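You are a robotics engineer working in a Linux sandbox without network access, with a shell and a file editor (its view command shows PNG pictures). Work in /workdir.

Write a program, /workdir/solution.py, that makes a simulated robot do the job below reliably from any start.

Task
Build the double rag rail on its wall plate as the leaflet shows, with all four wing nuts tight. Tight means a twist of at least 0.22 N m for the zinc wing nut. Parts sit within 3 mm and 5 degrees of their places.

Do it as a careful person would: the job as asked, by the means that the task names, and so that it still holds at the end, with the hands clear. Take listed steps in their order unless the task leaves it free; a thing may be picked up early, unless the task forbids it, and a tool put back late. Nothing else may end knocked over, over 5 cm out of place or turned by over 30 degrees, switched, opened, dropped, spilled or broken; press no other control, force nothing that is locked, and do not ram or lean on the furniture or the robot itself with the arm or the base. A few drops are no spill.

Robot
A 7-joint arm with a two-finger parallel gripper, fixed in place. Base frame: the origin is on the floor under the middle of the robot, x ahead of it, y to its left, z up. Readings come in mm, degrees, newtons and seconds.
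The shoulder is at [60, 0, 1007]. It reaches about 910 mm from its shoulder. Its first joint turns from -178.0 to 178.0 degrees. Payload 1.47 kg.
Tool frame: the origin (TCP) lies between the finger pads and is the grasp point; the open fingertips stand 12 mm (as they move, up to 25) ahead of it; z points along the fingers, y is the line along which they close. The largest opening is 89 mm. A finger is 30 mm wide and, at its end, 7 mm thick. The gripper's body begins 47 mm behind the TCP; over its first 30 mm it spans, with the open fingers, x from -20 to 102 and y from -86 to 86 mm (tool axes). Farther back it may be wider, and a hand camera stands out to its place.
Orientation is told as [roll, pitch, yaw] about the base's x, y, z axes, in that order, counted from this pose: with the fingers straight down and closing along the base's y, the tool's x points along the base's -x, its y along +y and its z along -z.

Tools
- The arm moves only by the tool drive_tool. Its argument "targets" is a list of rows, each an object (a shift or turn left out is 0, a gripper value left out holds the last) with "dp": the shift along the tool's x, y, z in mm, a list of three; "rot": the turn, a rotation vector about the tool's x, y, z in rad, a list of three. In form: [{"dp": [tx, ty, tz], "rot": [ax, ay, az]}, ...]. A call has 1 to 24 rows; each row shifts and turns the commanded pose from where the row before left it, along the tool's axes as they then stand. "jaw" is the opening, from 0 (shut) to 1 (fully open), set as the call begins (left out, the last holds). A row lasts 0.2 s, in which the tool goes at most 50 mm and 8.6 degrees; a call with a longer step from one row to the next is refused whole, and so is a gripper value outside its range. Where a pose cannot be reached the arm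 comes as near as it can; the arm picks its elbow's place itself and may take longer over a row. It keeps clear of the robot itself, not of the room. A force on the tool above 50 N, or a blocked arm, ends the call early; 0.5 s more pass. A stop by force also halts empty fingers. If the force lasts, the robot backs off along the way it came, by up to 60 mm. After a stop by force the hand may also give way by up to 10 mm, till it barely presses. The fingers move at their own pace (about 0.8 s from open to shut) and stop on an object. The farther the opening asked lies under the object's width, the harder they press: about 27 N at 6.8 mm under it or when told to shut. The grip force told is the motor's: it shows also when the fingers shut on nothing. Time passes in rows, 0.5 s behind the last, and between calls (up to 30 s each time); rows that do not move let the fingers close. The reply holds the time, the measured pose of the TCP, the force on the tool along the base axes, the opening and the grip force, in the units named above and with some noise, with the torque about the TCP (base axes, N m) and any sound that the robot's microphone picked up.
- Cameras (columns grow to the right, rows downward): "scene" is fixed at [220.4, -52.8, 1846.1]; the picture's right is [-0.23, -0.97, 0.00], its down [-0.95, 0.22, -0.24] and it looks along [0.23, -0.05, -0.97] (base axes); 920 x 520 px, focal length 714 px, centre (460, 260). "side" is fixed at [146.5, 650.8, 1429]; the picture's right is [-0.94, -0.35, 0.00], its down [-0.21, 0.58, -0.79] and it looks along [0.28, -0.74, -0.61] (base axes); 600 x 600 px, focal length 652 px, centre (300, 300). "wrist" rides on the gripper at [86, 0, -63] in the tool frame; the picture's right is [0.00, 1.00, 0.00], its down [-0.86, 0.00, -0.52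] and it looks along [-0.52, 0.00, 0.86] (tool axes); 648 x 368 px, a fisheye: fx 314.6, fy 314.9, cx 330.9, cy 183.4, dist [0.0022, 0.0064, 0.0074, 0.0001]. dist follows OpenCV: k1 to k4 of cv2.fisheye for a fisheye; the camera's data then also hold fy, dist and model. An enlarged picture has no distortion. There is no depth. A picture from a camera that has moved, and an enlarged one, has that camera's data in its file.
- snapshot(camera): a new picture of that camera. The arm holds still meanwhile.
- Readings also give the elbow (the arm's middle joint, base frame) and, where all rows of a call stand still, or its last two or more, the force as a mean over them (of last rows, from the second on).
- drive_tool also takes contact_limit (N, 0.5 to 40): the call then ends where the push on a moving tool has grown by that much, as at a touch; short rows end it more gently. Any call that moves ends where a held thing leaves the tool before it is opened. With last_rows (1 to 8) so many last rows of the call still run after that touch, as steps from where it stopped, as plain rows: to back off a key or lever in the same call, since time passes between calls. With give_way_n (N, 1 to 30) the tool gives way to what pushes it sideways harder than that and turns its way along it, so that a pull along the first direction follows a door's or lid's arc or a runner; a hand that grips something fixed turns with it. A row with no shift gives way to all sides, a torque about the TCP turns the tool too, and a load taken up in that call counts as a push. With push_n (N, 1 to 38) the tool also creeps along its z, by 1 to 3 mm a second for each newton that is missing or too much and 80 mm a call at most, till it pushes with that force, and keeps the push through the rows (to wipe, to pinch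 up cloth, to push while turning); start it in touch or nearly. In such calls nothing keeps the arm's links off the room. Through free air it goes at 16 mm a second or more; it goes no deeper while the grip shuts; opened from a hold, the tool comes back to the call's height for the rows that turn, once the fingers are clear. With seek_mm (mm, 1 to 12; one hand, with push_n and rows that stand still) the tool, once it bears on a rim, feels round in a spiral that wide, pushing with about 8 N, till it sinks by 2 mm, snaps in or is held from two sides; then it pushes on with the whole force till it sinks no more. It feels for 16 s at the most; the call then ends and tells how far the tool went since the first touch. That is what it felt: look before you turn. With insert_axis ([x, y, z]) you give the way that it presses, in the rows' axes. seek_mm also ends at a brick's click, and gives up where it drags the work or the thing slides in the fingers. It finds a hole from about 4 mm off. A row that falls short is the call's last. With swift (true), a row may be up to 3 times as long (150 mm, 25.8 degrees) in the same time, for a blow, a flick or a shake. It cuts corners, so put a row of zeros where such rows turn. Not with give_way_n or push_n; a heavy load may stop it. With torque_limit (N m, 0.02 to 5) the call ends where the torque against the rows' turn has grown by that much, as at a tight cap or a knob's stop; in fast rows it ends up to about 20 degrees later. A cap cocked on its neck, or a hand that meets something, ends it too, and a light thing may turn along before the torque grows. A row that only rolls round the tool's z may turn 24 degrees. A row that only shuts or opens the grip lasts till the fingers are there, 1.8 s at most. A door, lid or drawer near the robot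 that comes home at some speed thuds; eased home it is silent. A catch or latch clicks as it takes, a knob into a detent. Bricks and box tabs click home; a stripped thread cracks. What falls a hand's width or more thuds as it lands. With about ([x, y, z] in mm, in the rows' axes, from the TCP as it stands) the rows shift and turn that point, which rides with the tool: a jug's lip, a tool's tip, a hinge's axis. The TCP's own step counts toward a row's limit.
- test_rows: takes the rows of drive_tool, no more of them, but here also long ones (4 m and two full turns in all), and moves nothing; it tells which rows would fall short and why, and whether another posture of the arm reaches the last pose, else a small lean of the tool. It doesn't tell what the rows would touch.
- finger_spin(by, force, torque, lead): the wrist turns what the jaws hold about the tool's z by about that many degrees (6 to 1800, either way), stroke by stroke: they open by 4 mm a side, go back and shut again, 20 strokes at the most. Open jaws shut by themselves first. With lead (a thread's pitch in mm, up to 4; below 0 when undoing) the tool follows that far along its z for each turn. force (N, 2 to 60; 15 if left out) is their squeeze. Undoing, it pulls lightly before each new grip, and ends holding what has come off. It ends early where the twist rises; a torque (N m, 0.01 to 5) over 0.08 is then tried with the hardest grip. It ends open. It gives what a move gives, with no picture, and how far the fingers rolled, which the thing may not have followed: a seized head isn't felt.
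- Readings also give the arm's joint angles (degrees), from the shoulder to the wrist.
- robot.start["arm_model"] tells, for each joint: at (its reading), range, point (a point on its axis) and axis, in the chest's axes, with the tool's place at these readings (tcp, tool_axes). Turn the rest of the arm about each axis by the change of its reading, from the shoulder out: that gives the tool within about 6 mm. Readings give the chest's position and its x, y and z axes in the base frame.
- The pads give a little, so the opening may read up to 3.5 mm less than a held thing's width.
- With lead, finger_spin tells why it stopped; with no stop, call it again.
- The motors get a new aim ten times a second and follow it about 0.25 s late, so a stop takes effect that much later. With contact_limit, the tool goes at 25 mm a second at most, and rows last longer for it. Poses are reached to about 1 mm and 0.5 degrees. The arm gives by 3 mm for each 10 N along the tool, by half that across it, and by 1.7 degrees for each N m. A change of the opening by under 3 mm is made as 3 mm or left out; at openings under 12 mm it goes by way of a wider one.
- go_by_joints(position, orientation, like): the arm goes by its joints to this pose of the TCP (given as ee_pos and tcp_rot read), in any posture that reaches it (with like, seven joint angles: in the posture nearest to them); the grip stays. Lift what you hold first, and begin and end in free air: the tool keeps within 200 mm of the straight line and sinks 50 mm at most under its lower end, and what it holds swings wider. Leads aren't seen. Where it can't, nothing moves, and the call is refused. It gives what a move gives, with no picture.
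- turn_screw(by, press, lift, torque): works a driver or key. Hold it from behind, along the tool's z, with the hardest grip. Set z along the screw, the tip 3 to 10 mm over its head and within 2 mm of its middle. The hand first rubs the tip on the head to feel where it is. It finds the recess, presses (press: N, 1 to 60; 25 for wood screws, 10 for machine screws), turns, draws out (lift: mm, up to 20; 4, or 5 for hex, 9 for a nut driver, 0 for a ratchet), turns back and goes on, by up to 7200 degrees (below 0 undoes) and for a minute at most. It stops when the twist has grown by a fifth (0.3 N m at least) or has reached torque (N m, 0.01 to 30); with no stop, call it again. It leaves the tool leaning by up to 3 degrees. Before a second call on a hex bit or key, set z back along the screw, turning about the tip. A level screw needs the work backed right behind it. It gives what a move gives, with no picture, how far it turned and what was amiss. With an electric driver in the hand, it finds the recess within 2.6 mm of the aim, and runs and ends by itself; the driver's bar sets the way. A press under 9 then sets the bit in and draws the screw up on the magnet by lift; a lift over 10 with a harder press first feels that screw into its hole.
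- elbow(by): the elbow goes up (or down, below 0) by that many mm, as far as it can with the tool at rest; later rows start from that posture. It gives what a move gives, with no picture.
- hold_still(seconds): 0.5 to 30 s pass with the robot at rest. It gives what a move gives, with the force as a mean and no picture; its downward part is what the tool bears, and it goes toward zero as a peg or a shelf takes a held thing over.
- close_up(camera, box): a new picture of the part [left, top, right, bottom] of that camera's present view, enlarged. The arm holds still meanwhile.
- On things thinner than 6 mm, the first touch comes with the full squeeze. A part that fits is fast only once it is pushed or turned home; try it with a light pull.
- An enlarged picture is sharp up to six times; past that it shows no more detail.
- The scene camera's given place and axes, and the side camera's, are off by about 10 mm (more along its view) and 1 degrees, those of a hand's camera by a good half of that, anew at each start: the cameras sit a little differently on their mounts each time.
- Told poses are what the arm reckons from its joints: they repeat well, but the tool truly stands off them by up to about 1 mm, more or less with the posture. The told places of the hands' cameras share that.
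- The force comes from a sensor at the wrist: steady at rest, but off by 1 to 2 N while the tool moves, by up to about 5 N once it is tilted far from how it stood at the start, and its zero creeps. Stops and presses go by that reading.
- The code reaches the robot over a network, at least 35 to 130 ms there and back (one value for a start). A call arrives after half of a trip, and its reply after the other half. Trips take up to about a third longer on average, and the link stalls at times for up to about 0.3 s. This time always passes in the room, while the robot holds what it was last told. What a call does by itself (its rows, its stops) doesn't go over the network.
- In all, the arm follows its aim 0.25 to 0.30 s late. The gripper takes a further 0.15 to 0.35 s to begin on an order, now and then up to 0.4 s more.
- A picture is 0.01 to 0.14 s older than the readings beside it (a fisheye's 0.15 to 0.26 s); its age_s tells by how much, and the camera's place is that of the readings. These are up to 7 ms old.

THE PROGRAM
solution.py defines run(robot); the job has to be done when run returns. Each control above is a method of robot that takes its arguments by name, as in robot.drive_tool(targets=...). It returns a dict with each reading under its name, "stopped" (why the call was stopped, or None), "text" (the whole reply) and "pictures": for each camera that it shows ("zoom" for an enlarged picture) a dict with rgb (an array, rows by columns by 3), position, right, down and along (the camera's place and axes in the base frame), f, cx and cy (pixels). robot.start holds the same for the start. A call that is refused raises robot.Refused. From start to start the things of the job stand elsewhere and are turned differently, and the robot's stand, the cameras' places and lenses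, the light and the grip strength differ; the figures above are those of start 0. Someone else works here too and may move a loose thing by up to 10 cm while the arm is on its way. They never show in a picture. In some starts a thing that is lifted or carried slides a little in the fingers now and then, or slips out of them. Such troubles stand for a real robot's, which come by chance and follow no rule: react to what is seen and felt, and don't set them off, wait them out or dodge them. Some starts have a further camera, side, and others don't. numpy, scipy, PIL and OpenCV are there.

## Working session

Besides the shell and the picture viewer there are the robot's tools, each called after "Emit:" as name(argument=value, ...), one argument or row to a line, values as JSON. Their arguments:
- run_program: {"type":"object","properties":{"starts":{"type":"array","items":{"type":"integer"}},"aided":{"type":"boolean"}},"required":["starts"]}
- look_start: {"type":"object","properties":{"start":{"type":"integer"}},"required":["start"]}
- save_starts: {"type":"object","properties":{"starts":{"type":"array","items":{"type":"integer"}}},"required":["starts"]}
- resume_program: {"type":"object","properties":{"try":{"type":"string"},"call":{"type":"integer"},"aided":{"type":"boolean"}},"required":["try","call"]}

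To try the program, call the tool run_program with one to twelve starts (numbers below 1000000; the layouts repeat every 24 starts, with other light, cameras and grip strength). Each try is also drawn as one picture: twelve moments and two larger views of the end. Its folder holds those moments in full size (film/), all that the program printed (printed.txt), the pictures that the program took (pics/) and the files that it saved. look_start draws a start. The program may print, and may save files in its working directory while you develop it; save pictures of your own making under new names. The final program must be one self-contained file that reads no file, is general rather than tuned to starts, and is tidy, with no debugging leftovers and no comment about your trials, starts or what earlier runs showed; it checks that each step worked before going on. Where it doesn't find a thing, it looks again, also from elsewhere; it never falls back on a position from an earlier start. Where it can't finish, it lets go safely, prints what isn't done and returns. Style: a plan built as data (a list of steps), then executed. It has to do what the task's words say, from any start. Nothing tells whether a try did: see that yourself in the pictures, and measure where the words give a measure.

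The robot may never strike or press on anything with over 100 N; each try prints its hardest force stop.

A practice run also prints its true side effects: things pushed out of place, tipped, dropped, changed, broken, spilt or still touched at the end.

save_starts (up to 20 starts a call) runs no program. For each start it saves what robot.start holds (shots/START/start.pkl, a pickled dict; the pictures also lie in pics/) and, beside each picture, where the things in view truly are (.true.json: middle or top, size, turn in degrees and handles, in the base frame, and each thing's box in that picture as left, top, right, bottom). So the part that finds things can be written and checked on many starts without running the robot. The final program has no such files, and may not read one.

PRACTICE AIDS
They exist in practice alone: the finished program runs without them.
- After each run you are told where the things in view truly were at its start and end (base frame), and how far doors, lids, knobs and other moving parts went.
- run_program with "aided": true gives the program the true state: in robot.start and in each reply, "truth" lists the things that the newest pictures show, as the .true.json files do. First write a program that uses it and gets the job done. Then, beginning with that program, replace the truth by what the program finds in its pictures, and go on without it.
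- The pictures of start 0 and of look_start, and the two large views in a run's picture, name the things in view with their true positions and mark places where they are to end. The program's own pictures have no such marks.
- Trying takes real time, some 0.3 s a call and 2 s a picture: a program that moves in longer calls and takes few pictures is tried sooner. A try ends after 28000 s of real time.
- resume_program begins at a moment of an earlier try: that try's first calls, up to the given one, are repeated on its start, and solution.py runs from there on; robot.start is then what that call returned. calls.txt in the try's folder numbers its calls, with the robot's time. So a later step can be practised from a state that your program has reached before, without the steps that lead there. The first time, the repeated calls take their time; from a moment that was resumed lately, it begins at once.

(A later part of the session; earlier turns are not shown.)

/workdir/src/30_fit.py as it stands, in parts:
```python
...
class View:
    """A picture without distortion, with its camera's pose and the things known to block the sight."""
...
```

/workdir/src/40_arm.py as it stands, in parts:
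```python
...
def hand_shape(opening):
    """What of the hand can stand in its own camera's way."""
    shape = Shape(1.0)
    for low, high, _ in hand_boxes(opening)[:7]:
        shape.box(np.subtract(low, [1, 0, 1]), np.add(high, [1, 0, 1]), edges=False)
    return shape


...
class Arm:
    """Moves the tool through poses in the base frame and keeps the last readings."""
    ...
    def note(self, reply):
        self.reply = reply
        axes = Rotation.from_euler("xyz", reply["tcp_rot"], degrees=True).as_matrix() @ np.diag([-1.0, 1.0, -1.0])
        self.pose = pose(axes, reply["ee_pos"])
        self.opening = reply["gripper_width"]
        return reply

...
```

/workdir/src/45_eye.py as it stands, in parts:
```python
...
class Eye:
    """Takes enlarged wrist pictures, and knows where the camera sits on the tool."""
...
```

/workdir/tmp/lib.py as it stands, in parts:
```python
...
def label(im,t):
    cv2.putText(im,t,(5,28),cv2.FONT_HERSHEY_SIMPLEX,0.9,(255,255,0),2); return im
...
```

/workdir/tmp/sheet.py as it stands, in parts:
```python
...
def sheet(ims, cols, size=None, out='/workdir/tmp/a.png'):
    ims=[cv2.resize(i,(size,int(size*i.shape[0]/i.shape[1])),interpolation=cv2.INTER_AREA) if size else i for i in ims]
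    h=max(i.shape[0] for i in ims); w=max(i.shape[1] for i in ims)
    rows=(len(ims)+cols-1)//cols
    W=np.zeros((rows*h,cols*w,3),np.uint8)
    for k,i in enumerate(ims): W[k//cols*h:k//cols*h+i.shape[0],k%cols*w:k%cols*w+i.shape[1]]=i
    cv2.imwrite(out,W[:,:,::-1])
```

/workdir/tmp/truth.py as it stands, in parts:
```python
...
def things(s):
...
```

```bash
cd /workdir; cat src/30_fit.py src/40_arm.py
```

```text
# ---------------------------------------------------------------------------
# Pictures, and fitting shapes to their edges
# ---------------------------------------------------------------------------

def camera_pose(picture):
    axes = np.column_stack([picture["right"], picture["down"], picture["along"]])
    return pose(Rotation.from_matrix(axes).as_matrix(), picture["position"])


class View:
    """A picture without distortion, with its camera's pose and the things known to block the sight."""

    def __init__(self, picture, tool, mount, blockers):
        self.tool, self.camera, self.blockers = tool, tool @ mount, blockers
        self.f, self.centre = picture["f"], np.array([picture["cx"], picture["cy"]]) - 0.5
        self.rgb = cv2.GaussianBlur(picture["rgb"].astype(np.float32), (0, 0), 0.7)
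        self.tone = np.sqrt(self.rgb + 4.0)
        self.size = np.array(self.rgb.shape[1::-1])

    def pixels(self, points):
        q = apply(inv(self.camera), points)
        return q[..., :2] / np.maximum(q[..., 2:], 1e-3) * self.f + self.centre

    def shows(self, points, margin=3):
        px = self.pixels(points)
        seen = np.all((px > margin) & (px < self.size - 1 - margin), axis=1)
        for shape, T in self.blockers:
            seen &= ~shape.hides(apply(inv(T), points), apply(inv(T), self.camera[:3, 3]))
        return seen

    def sample(self, image, px):
        px = px.astype(np.float32)
        return cv2.remap(image, px[..., 0], px[..., 1], cv2.INTER_LINEAR, borderMode=cv2.BORDER_REPLICATE)

    def visible_edges(self, shape, T):
        eye = apply(inv(T), self.camera[:3, 3])
        points, tangents = shape.edges_from(eye)
        world = apply(T, points)
        seen = ~shape.hides(points, eye) & self.shows(world)
        seen &= norm(np.cross(tangents, unit(eye - points)), axis=1) > 0.25
        return world[seen], tangents[seen] @ T[:3, :3].T

    def edge_maps(self):
        """For eight directions, how near each pixel of a picture a third the size is to an edge across them."""
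        small = cv2.resize(self.tone, None, fx=1 / 3, fy=1 / 3, interpolation=cv2.INTER_AREA)
        dx, dy = cv2.Sobel(small, -1, 1, 0, scale=0.25), cv2.Sobel(small, -1, 0, 1, scale=0.25)
        maps = np.array([norm(dx * math.cos(a) + dy * math.sin(a), axis=2) for a in np.arange(8) * math.pi / 8])
        strongest = maps.max(0) + 1e-6
        ridge = np.maximum(strongest - 0.6 * cv2.blur(strongest, (7, 7)) - 0.1, 0)
        maps = (maps / strongest) ** 8 * ridge / (ridge + 0.3)
        return np.array([cv2.GaussianBlur(cv2.dilate(m, np.ones((3, 3))), (0, 0), 1.0) for m in maps])

    def slide(self, shape, T, radius):
        """Slides the shape across the picture by up to radius mm to where its edges match best.

        Returns the match (0 to 1), the number of edge samples in sight, and the new pose.
        """
        points, tangents = self.visible_edges(shape, T)
        if len(points) < 20:
            return 0.0, 0, T
        px = self.pixels(points)
        along = self.pixels(points + 0.1 * tangents) - px
        direction = np.round(np.arctan2(-along[:, 0], along[:, 1]) * 8 / math.pi).astype(int) % 8
        cell = 3 * apply(inv(self.camera), points)[:, 2].mean() / self.f
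        steps = np.arange(-int(radius / cell / 2), int(radius / cell / 2) + 1) * 2
        columns, rows = (np.clip(np.round((px[:, i, None] - 1) / 3).astype(int) + steps, 0,
                                 self.edge_maps.shape[2 - i] - 1) for i in (0, 1))
        match = self.edge_maps[direction[:, None, None], rows[:, :, None], columns[:, None, :]].mean(0)
        row, column = np.unravel_index(match.argmax(), match.shape)
        way = self.camera[:3, :2] @ steps[[column, row]] * cell
        return float(match.max()), len(points), shift(way) @ T

    def find_edges(self, points, tangents, reach):
        """Looks across each edge sample for steps in the picture, up to reach mm to either side.

        Returns the steps' offsets (pixels) and strengths (0 to 1), and how each sample's own
        offset grows as it moves in the base frame.
        """
        px = self.pixels(points)
        along = unit(self.pixels(points + 0.1 * tangents) - px)
        across = along[:, ::-1] * [1, -1]
        gain = np.column_stack([np.sum((self.pixels(points + 0.1 * a) - px) * across, 1) * 10 for a in (X, Y, Z)])
        half = int(reach * np.median(norm(gain, axis=1))) + 4
        steps = np.arange(-half, half + 1)
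        track = px[:, None] + steps[None, :, None] * across[:, None]
        profile = sum(self.sample(self.tone, track + k * along[:, None]) for k in (-3, -1.5, 0, 1.5, 3)) / 5
        slope = norm(profile[:, 2:] - profile[:, :-2], axis=2)
        left, mid, right = slope[:, :-2], slope[:, 1:-1], slope[:, 2:]
        peaks = np.where((mid >= left) & (mid > right), mid, 0)
        offsets = steps[2:-2] + 0.5 * (left - right) / np.minimum(left - 2 * mid + right, -1e-6)
        best = np.argsort(-peaks, axis=1)[:, :5]
        peaks, offsets = np.take_along_axis(peaks, best, 1), np.take_along_axis(offsets, best, 1)
        floor = 2.0 * np.percentile(slope, 30) + 0.05
        excess = np.maximum(peaks - floor, 0)
        return np.where(peaks > 0, offsets, 0), excess / (excess + 0.25), gain


def settle_on_edges(jacobian, offsets, strengths, spread, prior, pull):
    """The small motion that lays edge samples on the steps found, by annealed soft matching."""
    motion = np.zeros(jacobian.shape[1])
    for sigma in np.geomspace(max(spread, 1.0), max(spread / 4, 0.8), 8):
        miss = offsets - (jacobian @ motion)[:, None]
        weight = strengths * np.exp(-0.5 * (miss / sigma) ** 2)
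        weight /= weight.sum(1, keepdims=True) + 0.15
        total = weight.sum(1)
        motion = np.linalg.solve(jacobian.T @ (jacobian * total[:, None]) / sigma ** 2 + prior,
                                 jacobian.T @ (weight * offsets).sum(1) / sigma ** 2 + prior @ pull)
    miss = offsets - (jacobian @ motion)[:, None]
    return motion, float(np.mean((strengths * np.exp(-0.5 * (miss / 1.2) ** 2)).max(1)))


def motion_jacobian(points, gain, pivot):
    return np.hstack([gain, np.cross(points - pivot, gain) * math.pi / 180])


def moved(T, motion):
    return shift(motion[:3]) @ turn(motion[3:6], T[:3, 3]) @ T


def fit(shape, guess, views, reaches=(3.0, 1.5, 0.7), slack=(20, 20, 20, 20, 20, 20)):
    """The pose near guess at which the shape's edges lie on the pictures' edges, and a score of 0 to 1.

    slack tells how far the pose may stray: mm along, then degrees about, the base's x, y and z.
    """
    T, score = guess, 0.0
    prior = np.diag(8.0 / np.square(slack))
    for reach in reaches:
        found = []
        for view in views:
            points, tangents = view.visible_edges(shape, T)
            if len(points) >= 10:
                offsets, strengths, gain = view.find_edges(points, tangents, reach)
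                found.append((motion_jacobian(points, gain, T[:3, 3]), offsets, strengths))
        if not found:
            return T, 0.0
        jacobian, offsets, strengths = (np.vstack(part) for part in zip(*found))
        spread = 0.5 * reach * np.median(norm(jacobian[:, :3], axis=1))
        back = np.concatenate([guess[:3, 3] - T[:3, 3], rotation_of(guess @ inv(T))])
        motion, score = settle_on_edges(jacobian, offsets, strengths, spread, prior, back)
        T = moved(T, motion)
    return T, score


# ---------------------------------------------------------------------------
# The hand and the arm
# ---------------------------------------------------------------------------

FULL_OPENING = 88.8
FINGERS_DOWN = turn(X * 180)


def tip_reach(opening):
    """How far the fingertips stand ahead of the TCP; the fingers swing on links of 55 mm."""
    return math.sqrt(55.0 ** 2 - (opening / 2 - 8.9) ** 2) - 30.0


def hand_boxes(opening):
    """The hand as boxes in the tool's frame: (low corner, high corner, room to keep round it)."""
    gap, tip = opening / 2, tip_reach(opening)
    fingers = [((-15, gap, tip - 22), (15, gap + 7, tip), 0.5),
               ((-15, gap, tip - 40), (15, gap + 13, tip - 22), 2.0),
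               ((-13, gap + 4, -47), (13, gap + 33, tip - 44), 3.0)]
    fingers += [((a[0], -b[1], a[2]), (b[0], -a[1], b[2]), room) for a, b, room in fingers]
    half = max(52.0, gap + 42)
    return fingers + [((-20, -half, -77), (20, half, -47), 4.0),
                      ((66, -22, -85), (102, 22, -47), 6.0),
                      ((-38, -55, -150), (70, 55, -77), 5.0),
                      ((-50, -50, -290), (50, 50, -150), 15.0)]


def box_points(low, high, step):
    """Points on the faces of a box."""
    axes = [np.linspace(a, b, 1 + math.ceil(abs(b - a) / step)) for a, b in zip(low, high)]
    grid = np.stack(np.meshgrid(*axes), -1).reshape(-1, 3)
    return grid[np.any(np.isclose(grid, low) | np.isclose(grid, high), axis=1)]


@functools.lru_cache(maxsize=None)
def hand_points(opening):
    """Points on the hand, each with the room to keep round it."""
    clouds = [(box_points(low, high, 5 + 2 * room), room) for low, high, room in hand_boxes(opening)]
    return np.vstack([c for c, _ in clouds]), np.concatenate([np.full(len(c), room) for c, room in clouds])


def hand_shape(opening):
    """What of the hand can stand in its own camera's way."""
    shape = Shape(1.0)
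    for low, high, _ in hand_boxes(opening)[:7]:
        shape.box(np.subtract(low, [1, 0, 1]), np.add(high, [1, 0, 1]), edges=False)
    return shape


def upright_tool(place, camera_heading):
    return shift(place) @ turn(Z * camera_heading) @ FINGERS_DOWN


def straight(start, goal, step, degrees=8.0):
    """Poses along a straight line, the start left out."""
    way, spin = goal[:3, 3] - start[:3, 3], rotation_of(goal @ inv(start))
    n = max(1, math.ceil(norm(way) / step), math.ceil(norm(spin) / degrees))
    return [moved(start, np.concatenate([way, spin]) * (i + 1) / n) for i in range(n)]


class Arm:
    """Moves the tool through poses in the base frame and keeps the last readings."""

    def __init__(self, robot):
        self.robot = robot
        self.shoulder = np.add(robot.start["chest position"], robot.start["arm_model"]["point"][0])
        self.note(robot.start)
        self.aim = self.pose
        self.resting = True

    def note(self, reply):
        self.reply = reply
        axes = Rotation.from_euler("xyz", reply["tcp_rot"], degrees=True).as_matrix() @ np.diag([-1.0, 1.0, -1.0])
        self.pose = pose(axes, reply["ee_pos"])
        self.opening = reply["gripper_width"]
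        return reply

    def rows(self, poses):
        steps = (inv(a) @ b for a, b in zip([self.aim] + poses, poses))
        return [{"dp": s[:3, 3].tolist(), "rot": np.radians(rotation_of(s)).tolist()} for s in steps]

    def drive(self, poses, **options):
        """Runs through the poses; tells whether it got to the last without being stopped."""
        self.resting = False
        for first in range(0, len(poses), 24):
            chunk = poses[first:first + 24]
            reply = self.note(self.robot.drive_tool(targets=self.rows(chunk), **options))
            self.aim = self.pose if reply["stopped"] else chunk[-1]
            if reply["stopped"]:
                return False
        return True

    def line(self, goal, step=30.0, **options):
        return self.drive(straight(self.aim, goal, step), **options)

    def rest(self):
        if not self.resting:
            self.note(self.robot.hold_still(seconds=0.5))
            self.resting = True

    def trim(self, goal, within=0.65):
        """In free air: takes out what the tool stands off the goal."""
        for _ in range(4):
            self.rest()
            off = inv(goal) @ self.pose
            if np.abs(off[:3, 3]).max() <= within and np.abs(rotation_of(off)).max() <= 0.45:
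                break
            self.aim = straight(goal, self.pose, 1e9, 1e9)[0] if norm(off[:3, 3]) > 1.5 else moved(
                goal, 0.6 * np.concatenate([self.pose[:3, 3] - goal[:3, 3], rotation_of(self.pose @ inv(goal))]))
            self.line(goal)

    def jaws(self, opening):
        self.drive([self.aim], jaw=float(np.clip(opening / FULL_OPENING, 0, 1)))

    def reaches(self, poses):
        """Whether the arm can follow these poses from where it stands."""
        if len(poses) > 24:
            poses = [poses[i] for i in np.linspace(0, len(poses) - 1, 24).round().astype(int)]
        return "fall short" not in self.robot.test_rows(targets=self.rows(poses))["text"]

    def polar(self, T):
        """A pose as reach, bearing, height, lean (two parts) and the camera's heading from straight out."""
        out = T[:3, 3] - self.shoulder
        local = turn(Z * -heading(out)) @ T
        lean = unit(np.cross(-Z, local[:3, 2])) * angle_between(-Z, local[:3, 2])
        return np.array([norm(out[:2]), heading(out), T[2, 3], *lean[:2], heading((turn(-lean) @ local)[:3, 0])])

    def from_polar(self, polar):
        reach, angle, height, lean_x, lean_y, spin = polar
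        place = self.shoulder * [1, 1, 0] + bearing(angle) * reach + Z * height
        return shift(place) @ turn(Z * angle) @ turn([lean_x, lean_y, 0]) @ turn(Z * spin) @ FINGERS_DOWN

    def swing(self, start, goal):
        """Poses round the shoulder from start to goal, which keep the wrist's roll within its range."""
        a, b = self.polar(start), self.polar(goal)
        for n in itertools.count(1):
            poses = [self.from_polar(a + (b - a) * i / n) for i in range(n + 1)]
            if all(len(straight(p, q, 40.0)) == 1 for p, q in zip(poses, poses[1:])):
                return poses[1:]

    def strain(self, T):
        """0 for a pose that suits the arm, 1 or more for one that it will hardly reach."""
        wrist = apply(T, [0, 0, -247]) - self.shoulder
        along = np.dot(wrist, T[:3, 2])
        span = math.hypot(along, math.sqrt(max(wrist @ wrist - along ** 2, 0)) - 76)
        return max(0.0, (span - 600) / 45, (190 - span) / 50, (abs(self.polar(T)[5]) - 110) / 55)
```

```bash
cd /workdir; cat src/45_eye.py src/50_map.py src/60_scene.py src/70_work.py; cat src/dev_rec.py src/e4.py; cat tmp/lib.py
```

```text
# ---------------------------------------------------------------------------
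# The camera on the hand
# ---------------------------------------------------------------------------

class Eye:
    """Takes enlarged wrist pictures, and knows where the camera sits on the tool."""

    def __init__(self, arm):
        self.arm = arm
        self.lens = arm.robot.start["pictures"]["wrist"]
        self.told_mount = self.mount = inv(arm.pose) @ camera_pose(self.lens)

    def fisheye_pixel(self, slope):
        t = math.atan(norm(slope))
        bent = t * (1 + sum(k * t ** (2 * i + 2) for i, k in enumerate(self.lens["dist"])))
        return [self.lens["cx"], self.lens["cy"]] + unit(slope) * bent * [self.lens["f"], self.lens["fy"]]

    def look(self, points, pad, blockers=()):
        """A view that takes in the points and pad mm round them."""
        self.arm.rest()
        tool = self.arm.pose
        q = apply(inv(tool @ self.mount), np.atleast_2d(points))
        depth = np.maximum(q[:, 2:], 30.0)
        low, high = ((q[:, :2] - pad) / depth).min(0), ((q[:, :2] + pad) / depth).max(0)
        middle, half = (low + high) / 2, np.array([max(*(high - low) / 2, 0.17), 0])
        height, width = self.lens["rgb"].shape[:2]
        left = int(np.clip(self.fisheye_pixel(middle - half)[0], 0, width - 60))
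        right = int(np.clip(self.fisheye_pixel(middle + half)[0], left + 60, width))
        row = int(np.clip(self.fisheye_pixel(middle)[1], 4, height - 4))
        picture = self.arm.robot.close_up(camera="wrist", box=[left, row - 4, right, row + 4])["pictures"]["zoom"]
        return View(picture, tool, self.mount, [(hand_shape(self.arm.opening), tool), *blockers])

    def station(self, point, distance, camera_heading, lean=(0, 0, 0)):
        """The tool's pose from which the camera has the point straight ahead."""
        T = turn(lean) @ upright_tool(None, camera_heading)
        return shift(point - apply(T @ self.mount, Z * distance)) @ T

    def overhead(self, point, distance, camera_heading):
        """The station from which the camera looks straight down."""
        lean = np.cross(bearing(camera_heading), Z) * angle_between(self.mount[:3, 2], Z)
        return self.station(point, distance, camera_heading, lean)

    def calibrate(self, sightings, marks):
        """Sets the camera's mount so that all sightings of one thing at rest agree.

        A sighting is (the tool's pose, the thing's pose in the camera's frame), and marks are points
        of the thing. Returns the thing's pose and how far each sighting is off it.
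        """
        first = sightings[0][0] @ self.mount @ sightings[0][1]

        def misses(x):
            mount, places = moved(self.told_mount, x[:6]), apply(moved(first, x[6:]), marks)
            return np.array([apply(tool @ mount @ seen, marks) - places for tool, seen in sightings])

        def residuals(x):
            return np.concatenate([misses(x).ravel(), x[:6] / [10, 10, 10, 1.5, 1.5, 1.5]])

        x = least_squares(residuals, np.zeros(12), loss="soft_l1", f_scale=0.5).x
        self.mount = moved(self.told_mount, x[:6])
        return moved(first, x[6:]), norm(misses(x), axis=2).mean(1)


# ---------------------------------------------------------------------------
# Finding things on a map of the table, seen from above
# ---------------------------------------------------------------------------

class Chart:
    """A grid of square cells laid level in the base frame, with its middle at the origin of a pose."""

    def __init__(self, T, size, cell):
        self.T, self.cell = T, cell
        self.shape = (round(size[1] / cell), round(size[0] / cell))
        self.middle = (np.array(self.shape[::-1]) - 1) / 2
        self.points = self.place(np.stack(np.indices(self.shape)[::-1], -1))

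    def place(self, px):
        flat = (np.asarray(px) - self.middle) * self.cell
        return apply(self.T, np.concatenate([flat, np.zeros_like(flat[..., :1])], -1))

    def pixels(self, points):
        return apply(inv(self.T), points)[..., :2] / self.cell + self.middle

    def paint(self, image, points, value, grow=0.0):
        """Fills the outline of the points, grown by so many mm."""
        hull = cv2.convexHull(self.pixels(points).round().astype(np.int32))
        cv2.fillConvexPoly(image, hull, value)
        if grow:
            cv2.polylines(image, [hull], True, value, max(1, round(2 * grow / self.cell)))

    def matches(self, layers, rate, angles, apart, count):
        """The best places for a pattern, as (score, pose).

        rate(mean) gives the pattern's score everywhere; mean(layer, x, y, length, width) is that
        layer's mean over a rectangle in the pattern's own frame.
        """
        side = int(math.hypot(*self.shape))
        best, best_angle = np.full(self.shape, -1e9, np.float32), np.zeros(self.shape)
        for angle in angles:
            warp = cv2.getRotationMatrix2D(tuple(self.middle), angle, 1.0)
            warp[:, 2] += side / 2 - self.middle
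            turned = [cv2.warpAffine(layer, warp, (side, side)) for layer in layers]

            def mean(layer, x, y, length, width):
                box = cv2.blur(turned[layer], tuple(round(n / self.cell) // 2 * 2 + 1 for n in (length, width)))
                return np.roll(box, (-round(y / self.cell), -round(x / self.cell)), (0, 1))

            score = cv2.warpAffine(rate(mean), warp, self.shape[::-1], flags=cv2.WARP_INVERSE_MAP | cv2.INTER_LINEAR)
            best_angle[score > best] = angle
            best = np.maximum(best, score)
        found = []
        for _ in range(count):
            row, column = np.unravel_index(best.argmax(), self.shape)
            T = shift(self.place([column, row])) @ turn(Z * (heading(self.T[:3, 0]) + best_angle[row, column]))
            found.append((float(best[row, column]), T))
            self.paint(best, apply(T, corners(apart)), -1e9)
        return found


def corners(size):
    return np.array(list(itertools.product((-0.5, 0.5), repeat=3))) * size


def contrast(mean, layer, length, width, band):
    """How much more of a layer lies in a rectangle than in a band round it."""
    inner, outer = length * width, (length + 2 * band) * (width + 2 * band)
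    inside = mean(layer, 0, 0, length, width)
    return inside - (mean(layer, 0, 0, length + 2 * band, width + 2 * band) * outer - inside * inner) / (outer - inner)


def find_boards(view, around):
    """Likely poses of the light wooden board in front of a point, the likeliest first."""
    chart = Chart(shift([around[0] + 350, around[1], BOARD_Z]), (1400, 2000), 5.0)
    red, green, blue = cv2.split(view.sample(cv2.blur(view.rgb, (3, 3)), view.pixels(chart.points)) + 1)
    seen = view.shows(chart.points.reshape(-1, 3)).reshape(chart.shape)
    yellow = (green - blue) * (blue > 0.4 * red) * (green > 0.7 * red) * seen
    plain, full = np.percentile(yellow[seen], (55, 96))
    layer = np.clip((yellow - plain) / (full - plain), 0, 1).astype(np.float32)

    def rate(mean):
        return contrast(mean, 0, *BOARD_SIZE[:2], 50) + contrast(mean, 0, *BOARD_SIZE[:2], 15)

    return chart.matches([layer], rate, np.arange(0, 180, 3.0), (400, 200, 0), 3)


# ---------------------------------------------------------------------------
# What is known of the table
# ---------------------------------------------------------------------------

@dataclass(eq=False)
class Part:
    kind: Kind
    pose: np.ndarray
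    built: bool = False


@dataclass
class Scene:
    board: np.ndarray = None    # middle of the board's top, y away from the robot
    plate: np.ndarray = None    # middle of the plate's underside, y away from the robot
    parts: list = field(default_factory=list)
    chart: Chart = None
    clutter: np.ndarray = None  # on the chart: the height to keep above other things

    def boxes(self, without=None):
        """Everything on the table as (pose, size)."""
        found = []
        if self.board is not None:
            found.append((self.board @ shift(-Z * BOARD_SIZE[2] / 2), BOARD_SIZE))
            found += [(self.board @ shift(place), size) for place, size in BOARD_RESTS]
        if self.plate is not None:
            found.append((self.plate @ shift(Z * FOOT_TOP / 2), [*PLATE_SIZE[:2], FOOT_TOP]))
            found += [(self.plate @ shift([x, y, STUD_TOP / 2]), (8, 8, STUD_TOP))
                      for x in (-STUD_X, STUD_X) for y in (-STUD_Y, STUD_Y)]
        for part in self.parts:
            if part is not without and part.kind is BAR:
                found.append((part.pose, (292, 14, 14)))
                found += [(part.pose @ shift(X * x), (18, 21, 21)) for x in (-137, 137)]
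            elif part is not without:
                found.append((part.pose, part.kind.size))
        return found

    def over_clutter(self, points):
        if self.clutter is None:
            return points[:, 2] - TABLE_Z
        px = np.clip(self.chart.pixels(points).round().astype(int), 0, np.array(self.chart.shape[::-1]) - 1)
        return points[:, 2] - self.clutter[px[:, 1], px[:, 0]]

    def distance(self, points, without=None):
        """How far each point is from the nearest thing, the table included."""
        nearest = self.over_clutter(points)
        for T, size in self.boxes(without):
            out = np.abs(apply(inv(T), points)) - np.divide(size, 2)
            nearest = np.minimum(nearest, norm(np.maximum(out, 0), axis=1) + np.minimum(out.max(1), 0))
        return nearest

    def room(self, tools, opening, without=None):
        """The room that the hand has to spare at the worst of these poses."""
        points, needed = hand_points(round(opening))
        return min((self.distance(apply(T, points), without) - needed).min() for T in tools)


def facing_away(T):
    """A pose that is the same turned by half a turn, with its y away from the robot."""
    return T if np.dot(T[:2, 1], T[:2, 3]) > 0 else T @ turn(Z * 180)


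# ---------------------------------------------------------------------------
# Getting about and looking
# ---------------------------------------------------------------------------

TRAVEL_Z = BOARD_Z + 103.0      # nothing of the hand or its load travels lower
LOOK_DISTANCE = 220.0


class Setback(Exception):
    """Something did not work; a new look and a new try may mend it."""


class Worker:
    def __init__(self, robot):
        self.arm = Arm(robot)
        self.eye = Eye(self.arm)
        self.scene = Scene()
        self.held = None        # the part in the hand
        self.grip = None        # its pose in the tool's frame

    def lifted(self, T):
        """The pose, raised as far as it takes to travel safely."""
        points = np.vstack([hand_points(round(self.arm.opening))[0]]
                           + ([apply(self.grip, corners(self.held.kind.size))] if self.held else []))
        points = apply(T, points)
        return shift(Z * max(0, TRAVEL_Z - points[:, 2].min(), 15 - self.scene.over_clutter(points).min())) @ T

    def route(self, goal):
        start = self.arm.aim
        high = self.lifted(start)
        marks = [start, high] + [self.lifted(T) for T in self.arm.swing(high, self.lifted(goal))] + [goal]
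        return [T for a, b in zip(marks, marks[1:]) if not np.allclose(a, b) for T in straight(a, b, 45.0, 8.4)] or [goal]

    def travel(self, goal):
        if not self.arm.drive(self.route(goal)):
            raise Setback(f"the arm was stopped on its way: {self.arm.reply['stopped']}")

    def first_reachable(self, goals):
        for goal in itertools.islice((T for T in goals if self.arm.strain(T) < 1.2), 12):
            if self.arm.reaches(self.route(goal)):
                return goal
        raise Setback("no pose for this is in reach")

    def go_and_face(self, point, camera_heading, distance=LOOK_DISTANCE, tip=0.0):
        """Brings the camera before a point, if it can with this heading and the tool tipped so far toward it."""
        out = unit((point - self.arm.shoulder) * [1, 1, 0])
        options = []
        for swerve, outward, back in itertools.product((0, 20, -20, 45, -45, 90, -90, 180), (0, 15, 30, -15), (0, 40)):
            angle = camera_heading + swerve
            lean = np.cross(bearing(angle), Z) * tip + np.cross(out, Z) * outward
            T = self.eye.station(point, distance + back, angle, lean)
            cost = abs(swerve) / 60 + abs(outward) / 30 + back / 60 + 3 * self.arm.strain(T)
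            options.append((cost + (self.lifted(T)[2, 3] - T[2, 3]) / 15, self.lifted(T)))
        self.travel(self.first_reachable(T for _, T in sorted(options, key=lambda option: option[0])))

    def radial(self, point):
        return heading(point - self.arm.shoulder)

    def tiles(self, board, spots, height=450.0):
        """Views straight down on these spots of the board."""
        views = []
        for spot in spots:
            point = apply(board, [*spot, 0])
            away = heading(board[:3, 1])
            self.travel(self.first_reachable(self.eye.overhead(point, height - down, away + swerve)
                                             for down in (0, 60) for swerve in (0, 25, -25)))
            views.append(self.eye.look(point, 0.6 * height))
        return views


class Recorder:
    """Development only: records every call so that a run can be replayed offline."""
    def __init__(self, robot):
        self._robot, self.start, self.Refused = robot, robot.start, robot.Refused
        self.calls, self.notes = [], []
    def __getattr__(self, name):
        def call(**k):
            r = getattr(self._robot, name)(**k)
            slim = dict(r)
            slim['pictures'] = {c: {**p, 'rgb': cv2.imencode('.png', p['rgb'])[1]} for c, p in r.get('pictures', {}).items()}
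            self.calls.append((name, k, slim))
            return r
        return call
    def dump(self):
        import pickle
        pickle.dump(dict(start=self.start, calls=self.calls, notes=self.notes), open('rec.pkl', 'wb'))


def run(robot):
    rec = Recorder(robot)
    try: collect(rec)
    finally: rec.dump()
def collect(robot):
    W = Worker(robot); A, E = W.arm, W.eye
    def tag(*a): robot.notes.append((len(robot.calls) - 1, A.pose.copy(), A.opening, *a))
    P = A.shoulder * [1, 1, 0] + bearing(10) * 400 + Z * BOARD_Z
    W.travel(E.overhead(P, 520, 10)); v = E.look(P, 700); tag('overview')
    F = find_boards(v, A.shoulder); B = facing_away(F[0][1]); print([round(f[0], 2) for f in F], B[:3, 3].round(), heading(B[:3, 0]))
    T = {}
    def gather(r):
        for t in r.get('truth', []): T[t['name'], tuple(np.round(np.array(t['centre'][:2]) / 8))] = t
    gather(robot.start)
    for u in (-300, 0, 300):
        W.tiles(B, [(u, 30)]); tag('survey', B); gather(robot.calls[-1][2])
    L = []
    for t in T.values():
        if not any(t['name'] == o['name'] and norm(np.subtract(t['centre'], o['centre'])) < 10 for o in L): L.append(t)
    pl = [t for t in L if t['name'] == 'wall plate'][0]
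    PL = facing_away(shift(np.array(pl['centre']) - Z * 42) @ turn(Z * pl['yaw']))
    c = apply(PL, [STUD_X, 0, 45]); away = heading(PL[:3, 1])
    for h, tip in ((0, 28), (-100, 0), (-90, 28), (0, -5), (90, 28), (100, 0)):
        W.go_and_face(c, away + h, 215, tip); E.look(c, 75); tag('plate', PL)
    A.jaws(45)
    L = [t for t in L if t['name'] in ('spacer block', 'lower saddle', 'upper clamp', 'steel strap', 'rail bar', 'zinc wing nut')]
    for t in sorted(L, key=lambda t: W.radial(np.array(t['centre']))):
        c = np.array(t['centre']); rad = W.radial(c)
        try:
            if t['name'] == 'zinc wing nut':
                W.go_and_face(c, rad - 35, tip=20); E.look(c, 35); tag('nut', t)
                W.go_and_face(c, rad + 45); E.look(c, 35); tag('nut', t)
            else:
                h = t['yaw'] + (0 if t['name'] == 'rail bar' else 90); h = rad + wrap(2 * (h - rad)) / 2
                if t['name'] == 'rail bar': W.go_and_face(c, h, 300, 15); E.look([c - bearing(h) * 146, c + bearing(h) * 146], 30)
                else: W.go_and_face(c, h); E.look(c, 75)
                tag('part', t)
            print(t['name'], c, np.round(A.polar(A.pose)), A.reply['joint angles'])
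        except Setback as e: print(t['name'], c, e)
import sys, pickle, glob, time, os
sys.path.insert(0,'/workdir/tmp')
from sheet import sheet
from truth import things
for f in sorted(glob.glob('/workdir/src/[1-8][0-9]_*.py')): exec(compile(open(f).read(),f,'exec'))
np.set_printoptions(precision=2,suppress=True,linewidth=200)
def draw(view, items, gain=1.3):
    im=np.clip(view.rgb*gain,0,255).astype(np.uint8).copy()
    for shape,T in items:
        p,_=view.visible_edges(shape,T)
        for u in view.pixels(p): cv2.circle(im,(int(u[0]*16),int(u[1]*16)),16,(0,255,255),-1,cv2.LINE_AA,4)
    return im
def label(im,t):
    cv2.putText(im,t,(5,28),cv2.FONT_HERSHEY_SIMPLEX,0.9,(255,255,0),2); return im
def true_board(s):
    S=[np.array(t['centre']) for t in things(s%24) if t['name']=='steel strap']; u=unit(S[0]-S[1]); m=(S[0]+S[1])/2
    v=np.cross(Z,u); v*=np.sign(v@m); return frame(m+72*v-Z*11,Z,np.cross(v,Z))
```

View /workdir/start0/pics/000_scene.png

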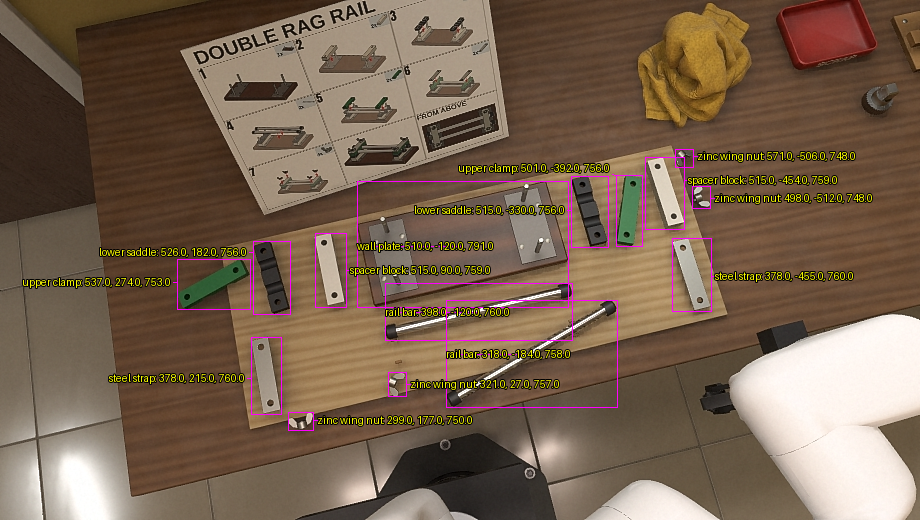

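```bash
cd /workdir; cat tmp/truth.py tmp/sheet.py; ls runs/007_start3 runs/007_start3/pics | head -40; cat runs/007_start3/printed.txt; python3 -c "
import sys; sys.path.insert(0,'tmp')
from truth import things
for t in things(0): print({k:v for k,v in t.items() if k!='box'})
"
```

```text
import json,glob
def things(s):
    out=[]
    for c in ['scene','side','wrist']:
        try: T=json.load(open(f'/workdir/shots/{s}/pics/000_{c}.true.json'))['things']
        except FileNotFoundError: continue
        for t in T:
            if not any(o['name']==t['name'] and o['centre']==t['centre'] for o in out): out.append(t)
    return out
import cv2, numpy as np
def sheet(ims, cols, size=None, out='/workdir/tmp/a.png'):
    ims=[cv2.resize(i,(size,int(size*i.shape[0]/i.shape[1])),interpolation=cv2.INTER_AREA) if size else i for i in ims]
    h=max(i.shape[0] for i in ims); w=max(i.shape[1] for i in ims)
    rows=(len(ims)+cols-1)//cols
    W=np.zeros((rows*h,cols*w,3),np.uint8)
    for k,i in enumerate(ims): W[k//cols*h:k//cols*h+i.shape[0],k%cols*w:k%cols*w+i.shape[1]]=i
    cv2.imwrite(out,W[:,:,::-1])
runs/007_start3:
calls.txt
film
film.png
pics
printed.txt
rec.pkl
solution.py

runs/007_start3/pics:
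000_scene.json
000_scene.png
000_side.json
000_side.png
000_wrist.json
000_wrist.png
005_zoom.json
005_zoom.png
010_zoom.json
010_zoom.png
015_zoom.json
015_zoom.png
019_zoom.json
019_zoom.png
024_zoom.json
024_zoom.png
029_zoom.json
029_zoom.png
033_zoom.json
033_zoom.png
038_zoom.json
038_zoom.png
043_zoom.json
043_zoom.png
047_zoom.json
047_zoom.png
053_zoom.json
053_zoom.png
058_zoom.json
058_zoom.png
[0.92, 0.5, 0.47] [498. -12. 749.] -90.00000000000003
steel strap [ 430. -354.  760.] [532. -42. 886.   0.   0.  42.] [-29.9, 17.1, -12.7, 109.5, 4.7, 54.0, -45.0]
zinc wing nut [ 381. -292.  757.] [454. -40. 882.   0.  -0.  42.] [-17.9, 3.6, -22.1, 127.9, 2.2, 48.7, -44.2]
zinc wing nut [ 569. -393.  757.] [663. -36. 882.   0.  -0.  43.] [-31.9, 43.7, -6.4, 68.1, 4.7, 68.5, -45.8]
upper clamp [ 568. -292.  756.] [610. -29. 882.   0.  -0.  29.] [-23.2, 31.8, -7.0, 87.8, 4.2, 60.7, -31.2]
spacer block [ 663. -340.  757.] [681. -28. 884.  -0. -15.  38.] [-24.0, 35.2, -4.9, 86.6, 3.4, 43.3, -39.6]
lower saddle [ 568. -230.  756.] [583. -23. 882.   0.  -0.  23.] [-18.1, 26.3, -6.2, 96.3, 3.4, 57.6, -25.3]
rail bar [345. -86. 756.] [301. -20. 962. -15.  -3. -79.] [-9.6, -34.2, 0.3, 149.6, -16.4, 65.6, 96.8]
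rail bar [451. -19. 760.] [394.  -5. 966. -15.  -1. -85.] [-5.0, -14.1, 7.2, 132.7, -14.8, 62.7, 99.1]
zinc wing nut [348.  97. 749.] [325.  22. 875.   0.  -0.  41.] [41.4, -21.8, -19.6, 153.6, -9.6, 47.3, -33.9]
spacer block [569. 190. 759.] [570.  20. 885.   0.  -0. -20.] [39.2, 25.2, -23.0, 99.6, 11.6, 57.3, 12.1]
lower saddle [569. 252. 756.] [594.  25. 881.   0.  -0. -25.] [42.0, 29.7, -20.6, 93.1, 11.9, 59.2, 17.9]
zinc wing nut [378. 177. 757.] [385.  32. 882.  -0.   0.  42.] [77.2, -12.9, -44.6, 141.7, -12.4, 48.3, -32.1]
upper clamp [601. 339. 756.] [665.  33. 881.  -0.   0.  21.] [54.4, 49.8, -36.7, 65.8, 28.3, 73.0, -34.4]
steel strap [432. 316. 760.] [510.  38. 885.   0.   0. -38.] [93.1, 24.1, -60.3, 113.9, 25.4, 56.4, 20.4]
{'name': 'wall plate', 'centre': [510.0, -120.0, 791.0], 'size': [310.0, 135.0, 85.0], 'yaw': -90.0, 'tilt': 0, 'foot_top_z': [749.0, 834.0]}
{'name': 'spacer block', 'centre': [515.0, 90.0, 759.0], 'size': [26.0, 112.0, 20.0], 'yaw': -90.0, 'tilt': 0, 'foot_top_z': [749.0, 769.0]}
{'name': 'lower saddle', 'centre': [526.0, 182.0, 756.0], 'size': [26.0, 112.0, 15.0], 'yaw': -85.0, 'tilt': 0, 'foot_top_z': [749.0, 764.0]}
{'name': 'upper clamp', 'centre': [537.0, 274.0, 753.0], 'size': [26.0, 112.0, 15.0], 'yaw': -165.0, 'tilt': 6, 'foot_top_z': [740.0, 767.0]}
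{'name': 'steel strap', 'centre': [378.0, 215.0, 760.0], 'size': [26.0, 112.0, 4.0], 'yaw': -90.0, 'tilt': 0, 'foot_top_z': [758.0, 762.0]}
{'name': 'rail bar', 'centre': [398.0, -120.0, 760.0], 'size': [292.0, 22.0, 22.0], 'yaw': -90.0, 'tilt': 0, 'foot_top_z': [749.0, 771.0]}
{'name': 'spacer block', 'centre': [515.0, -454.0, 759.0], 'size': [26.0, 112.0, 20.0], 'yaw': -90.0, 'tilt': 0, 'foot_top_z': [749.0, 769.0]}
{'name': 'lower saddle', 'centre': [515.0, -330.0, 756.0], 'size': [26.0, 112.0, 15.0], 'yaw': -90.0, 'tilt': 0, 'foot_top_z': [749.0, 764.0]}
{'name': 'upper clamp', 'centre': [501.0, -392.0, 756.0], 'size': [26.0, 112.0, 15.0], 'yaw': -113.0, 'tilt': 0, 'foot_top_z': [749.0, 764.0]}
{'name': 'steel strap', 'centre': [378.0, -455.0, 760.0], 'size': [26.0, 112.0, 4.0], 'yaw': -90.0, 'tilt': 0, 'foot_top_z': [758.0, 762.0]}
{'name': 'rail bar', 'centre': [318.0, -184.0, 758.0], 'size': [292.0, 22.0, 22.0], 'yaw': -73.0, 'tilt': 22, 'foot_top_z': [741.0, 774.0]}
{'name': 'zinc wing nut', 'centre': [299.0, 177.0, 750.0], 'size': [38.0, 16.0, 20.0], 'yaw': 93.0, 'tilt': 78, 'foot_top_z': [740.0, 760.0]}
{'name': 'zinc wing nut', 'centre': [321.0, 27.0, 757.0], 'size': [38.0, 16.0, 20.0], 'yaw': -35.0, 'tilt': 90, 'foot_top_z': [743.0, 770.0]}
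{'name': 'zinc wing nut', 'centre': [571.0, -506.0, 748.0], 'size': [38.0, 16.0, 20.0], 'yaw': -58.0, 'tilt': 99, 'foot_top_z': [734.0, 762.0]}
{'name': 'zinc wing nut', 'centre': [498.0, -512.0, 748.0], 'size': [38.0, 16.0, 20.0], 'yaw': 7.0, 'tilt': 90, 'foot_top_z': [740.0, 756.0]}
```

```bash
cd /workdir; cat >> tmp/lib.py <<'EOF'

def load(path):
    R=pickle.load(open(path if path.endswith('.pkl') else path+'/rec.pkl','rb'))
    return R
class FakeRobot:
    def __init__(s,start): s.start=start
def picture_of(R,i):
    p=dict(R['calls'][i][2]['pictures']['zoom']); p['rgb']=cv2.imdecode(p['rgb'],1); return p
def eye_of(R):
    A=Arm(FakeRobot(R['start'])); return A,Eye(A)
def view_of(R,note,E,blockers=()):
    i,tool,op=note[:3]
    return View(picture_of(R,i),tool,E.mount,[(hand_shape(op),tool),*blockers])
EOF
cat > tmp/v1.py <<'EOF'
from lib import *
R=load(sys.argv[1]); A,E=eye_of(R)
tags=sys.argv[2].split(',')
ims=[label(picture_of(R,n[0])['rgb'].copy(),n[3]) for n in R['notes'] if n[3] in tags]
sheet(ims,int(sys.argv[3]),int(sys.argv[4]))
EOF
cd tmp; python3 v1.py ../runs/007_start3 overview,survey 2 648
```

```text
(no output)
```

View /workdir/tmp/a.png

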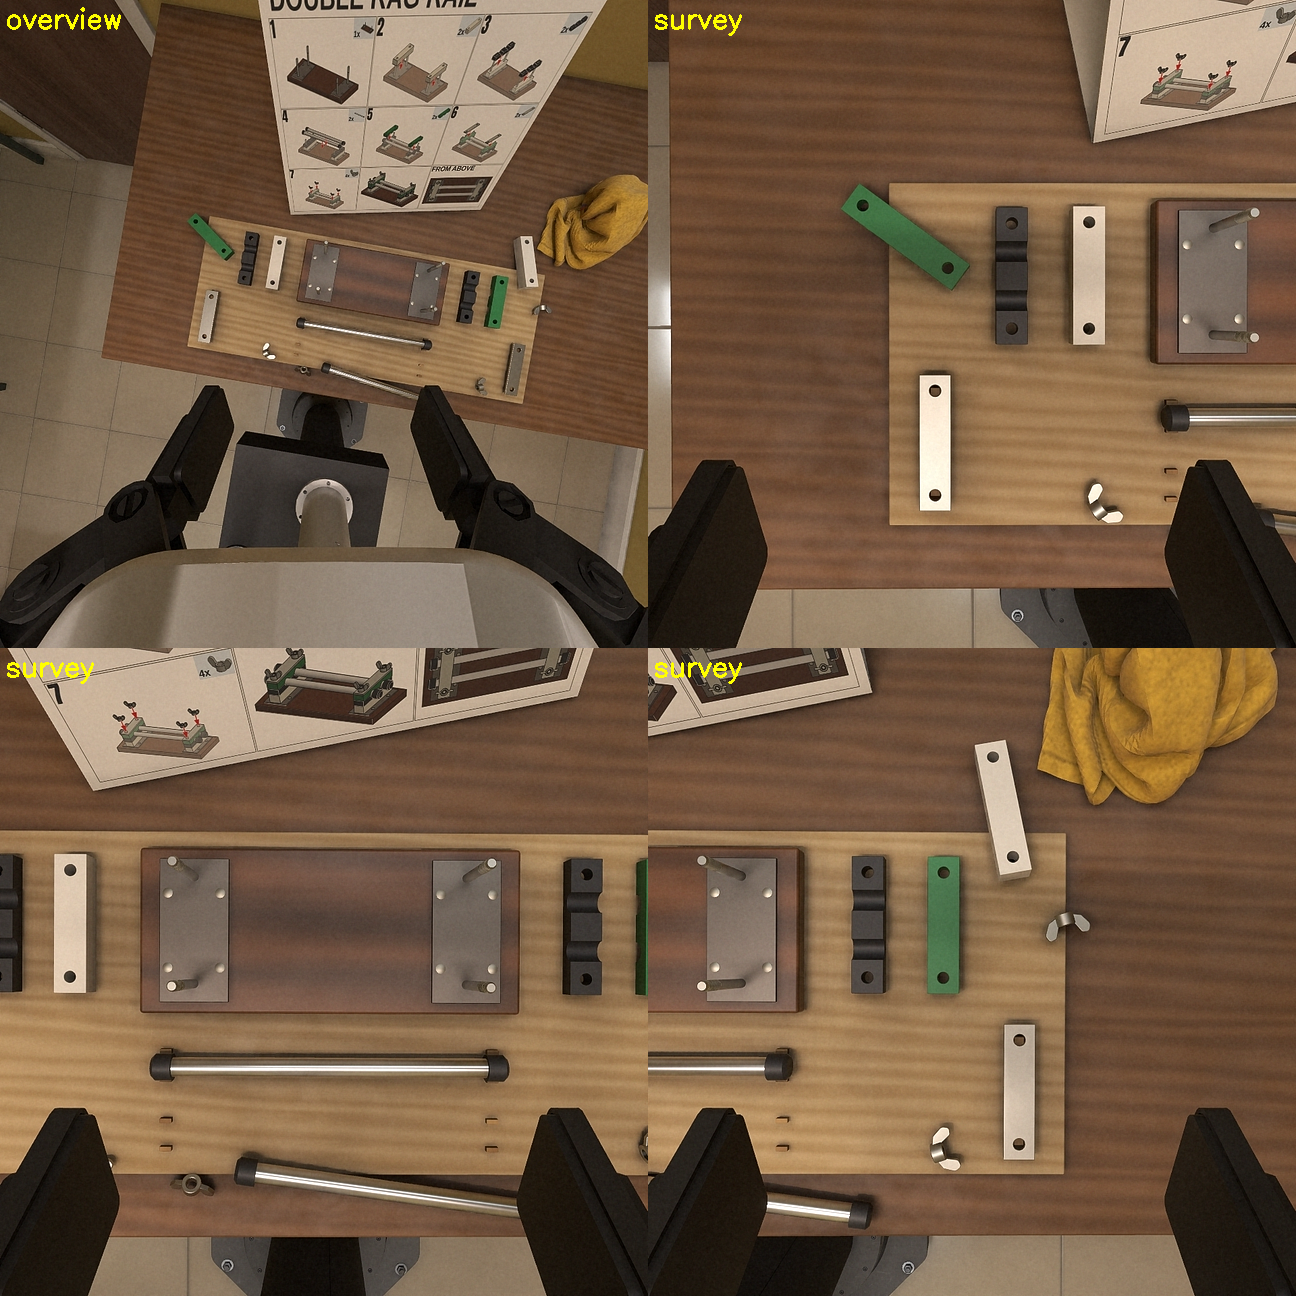

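```bash
cd /workdir/tmp; python3 v1.py ../runs/007_start3 plate,nut,part 6 300
```

```text
(no output)
```

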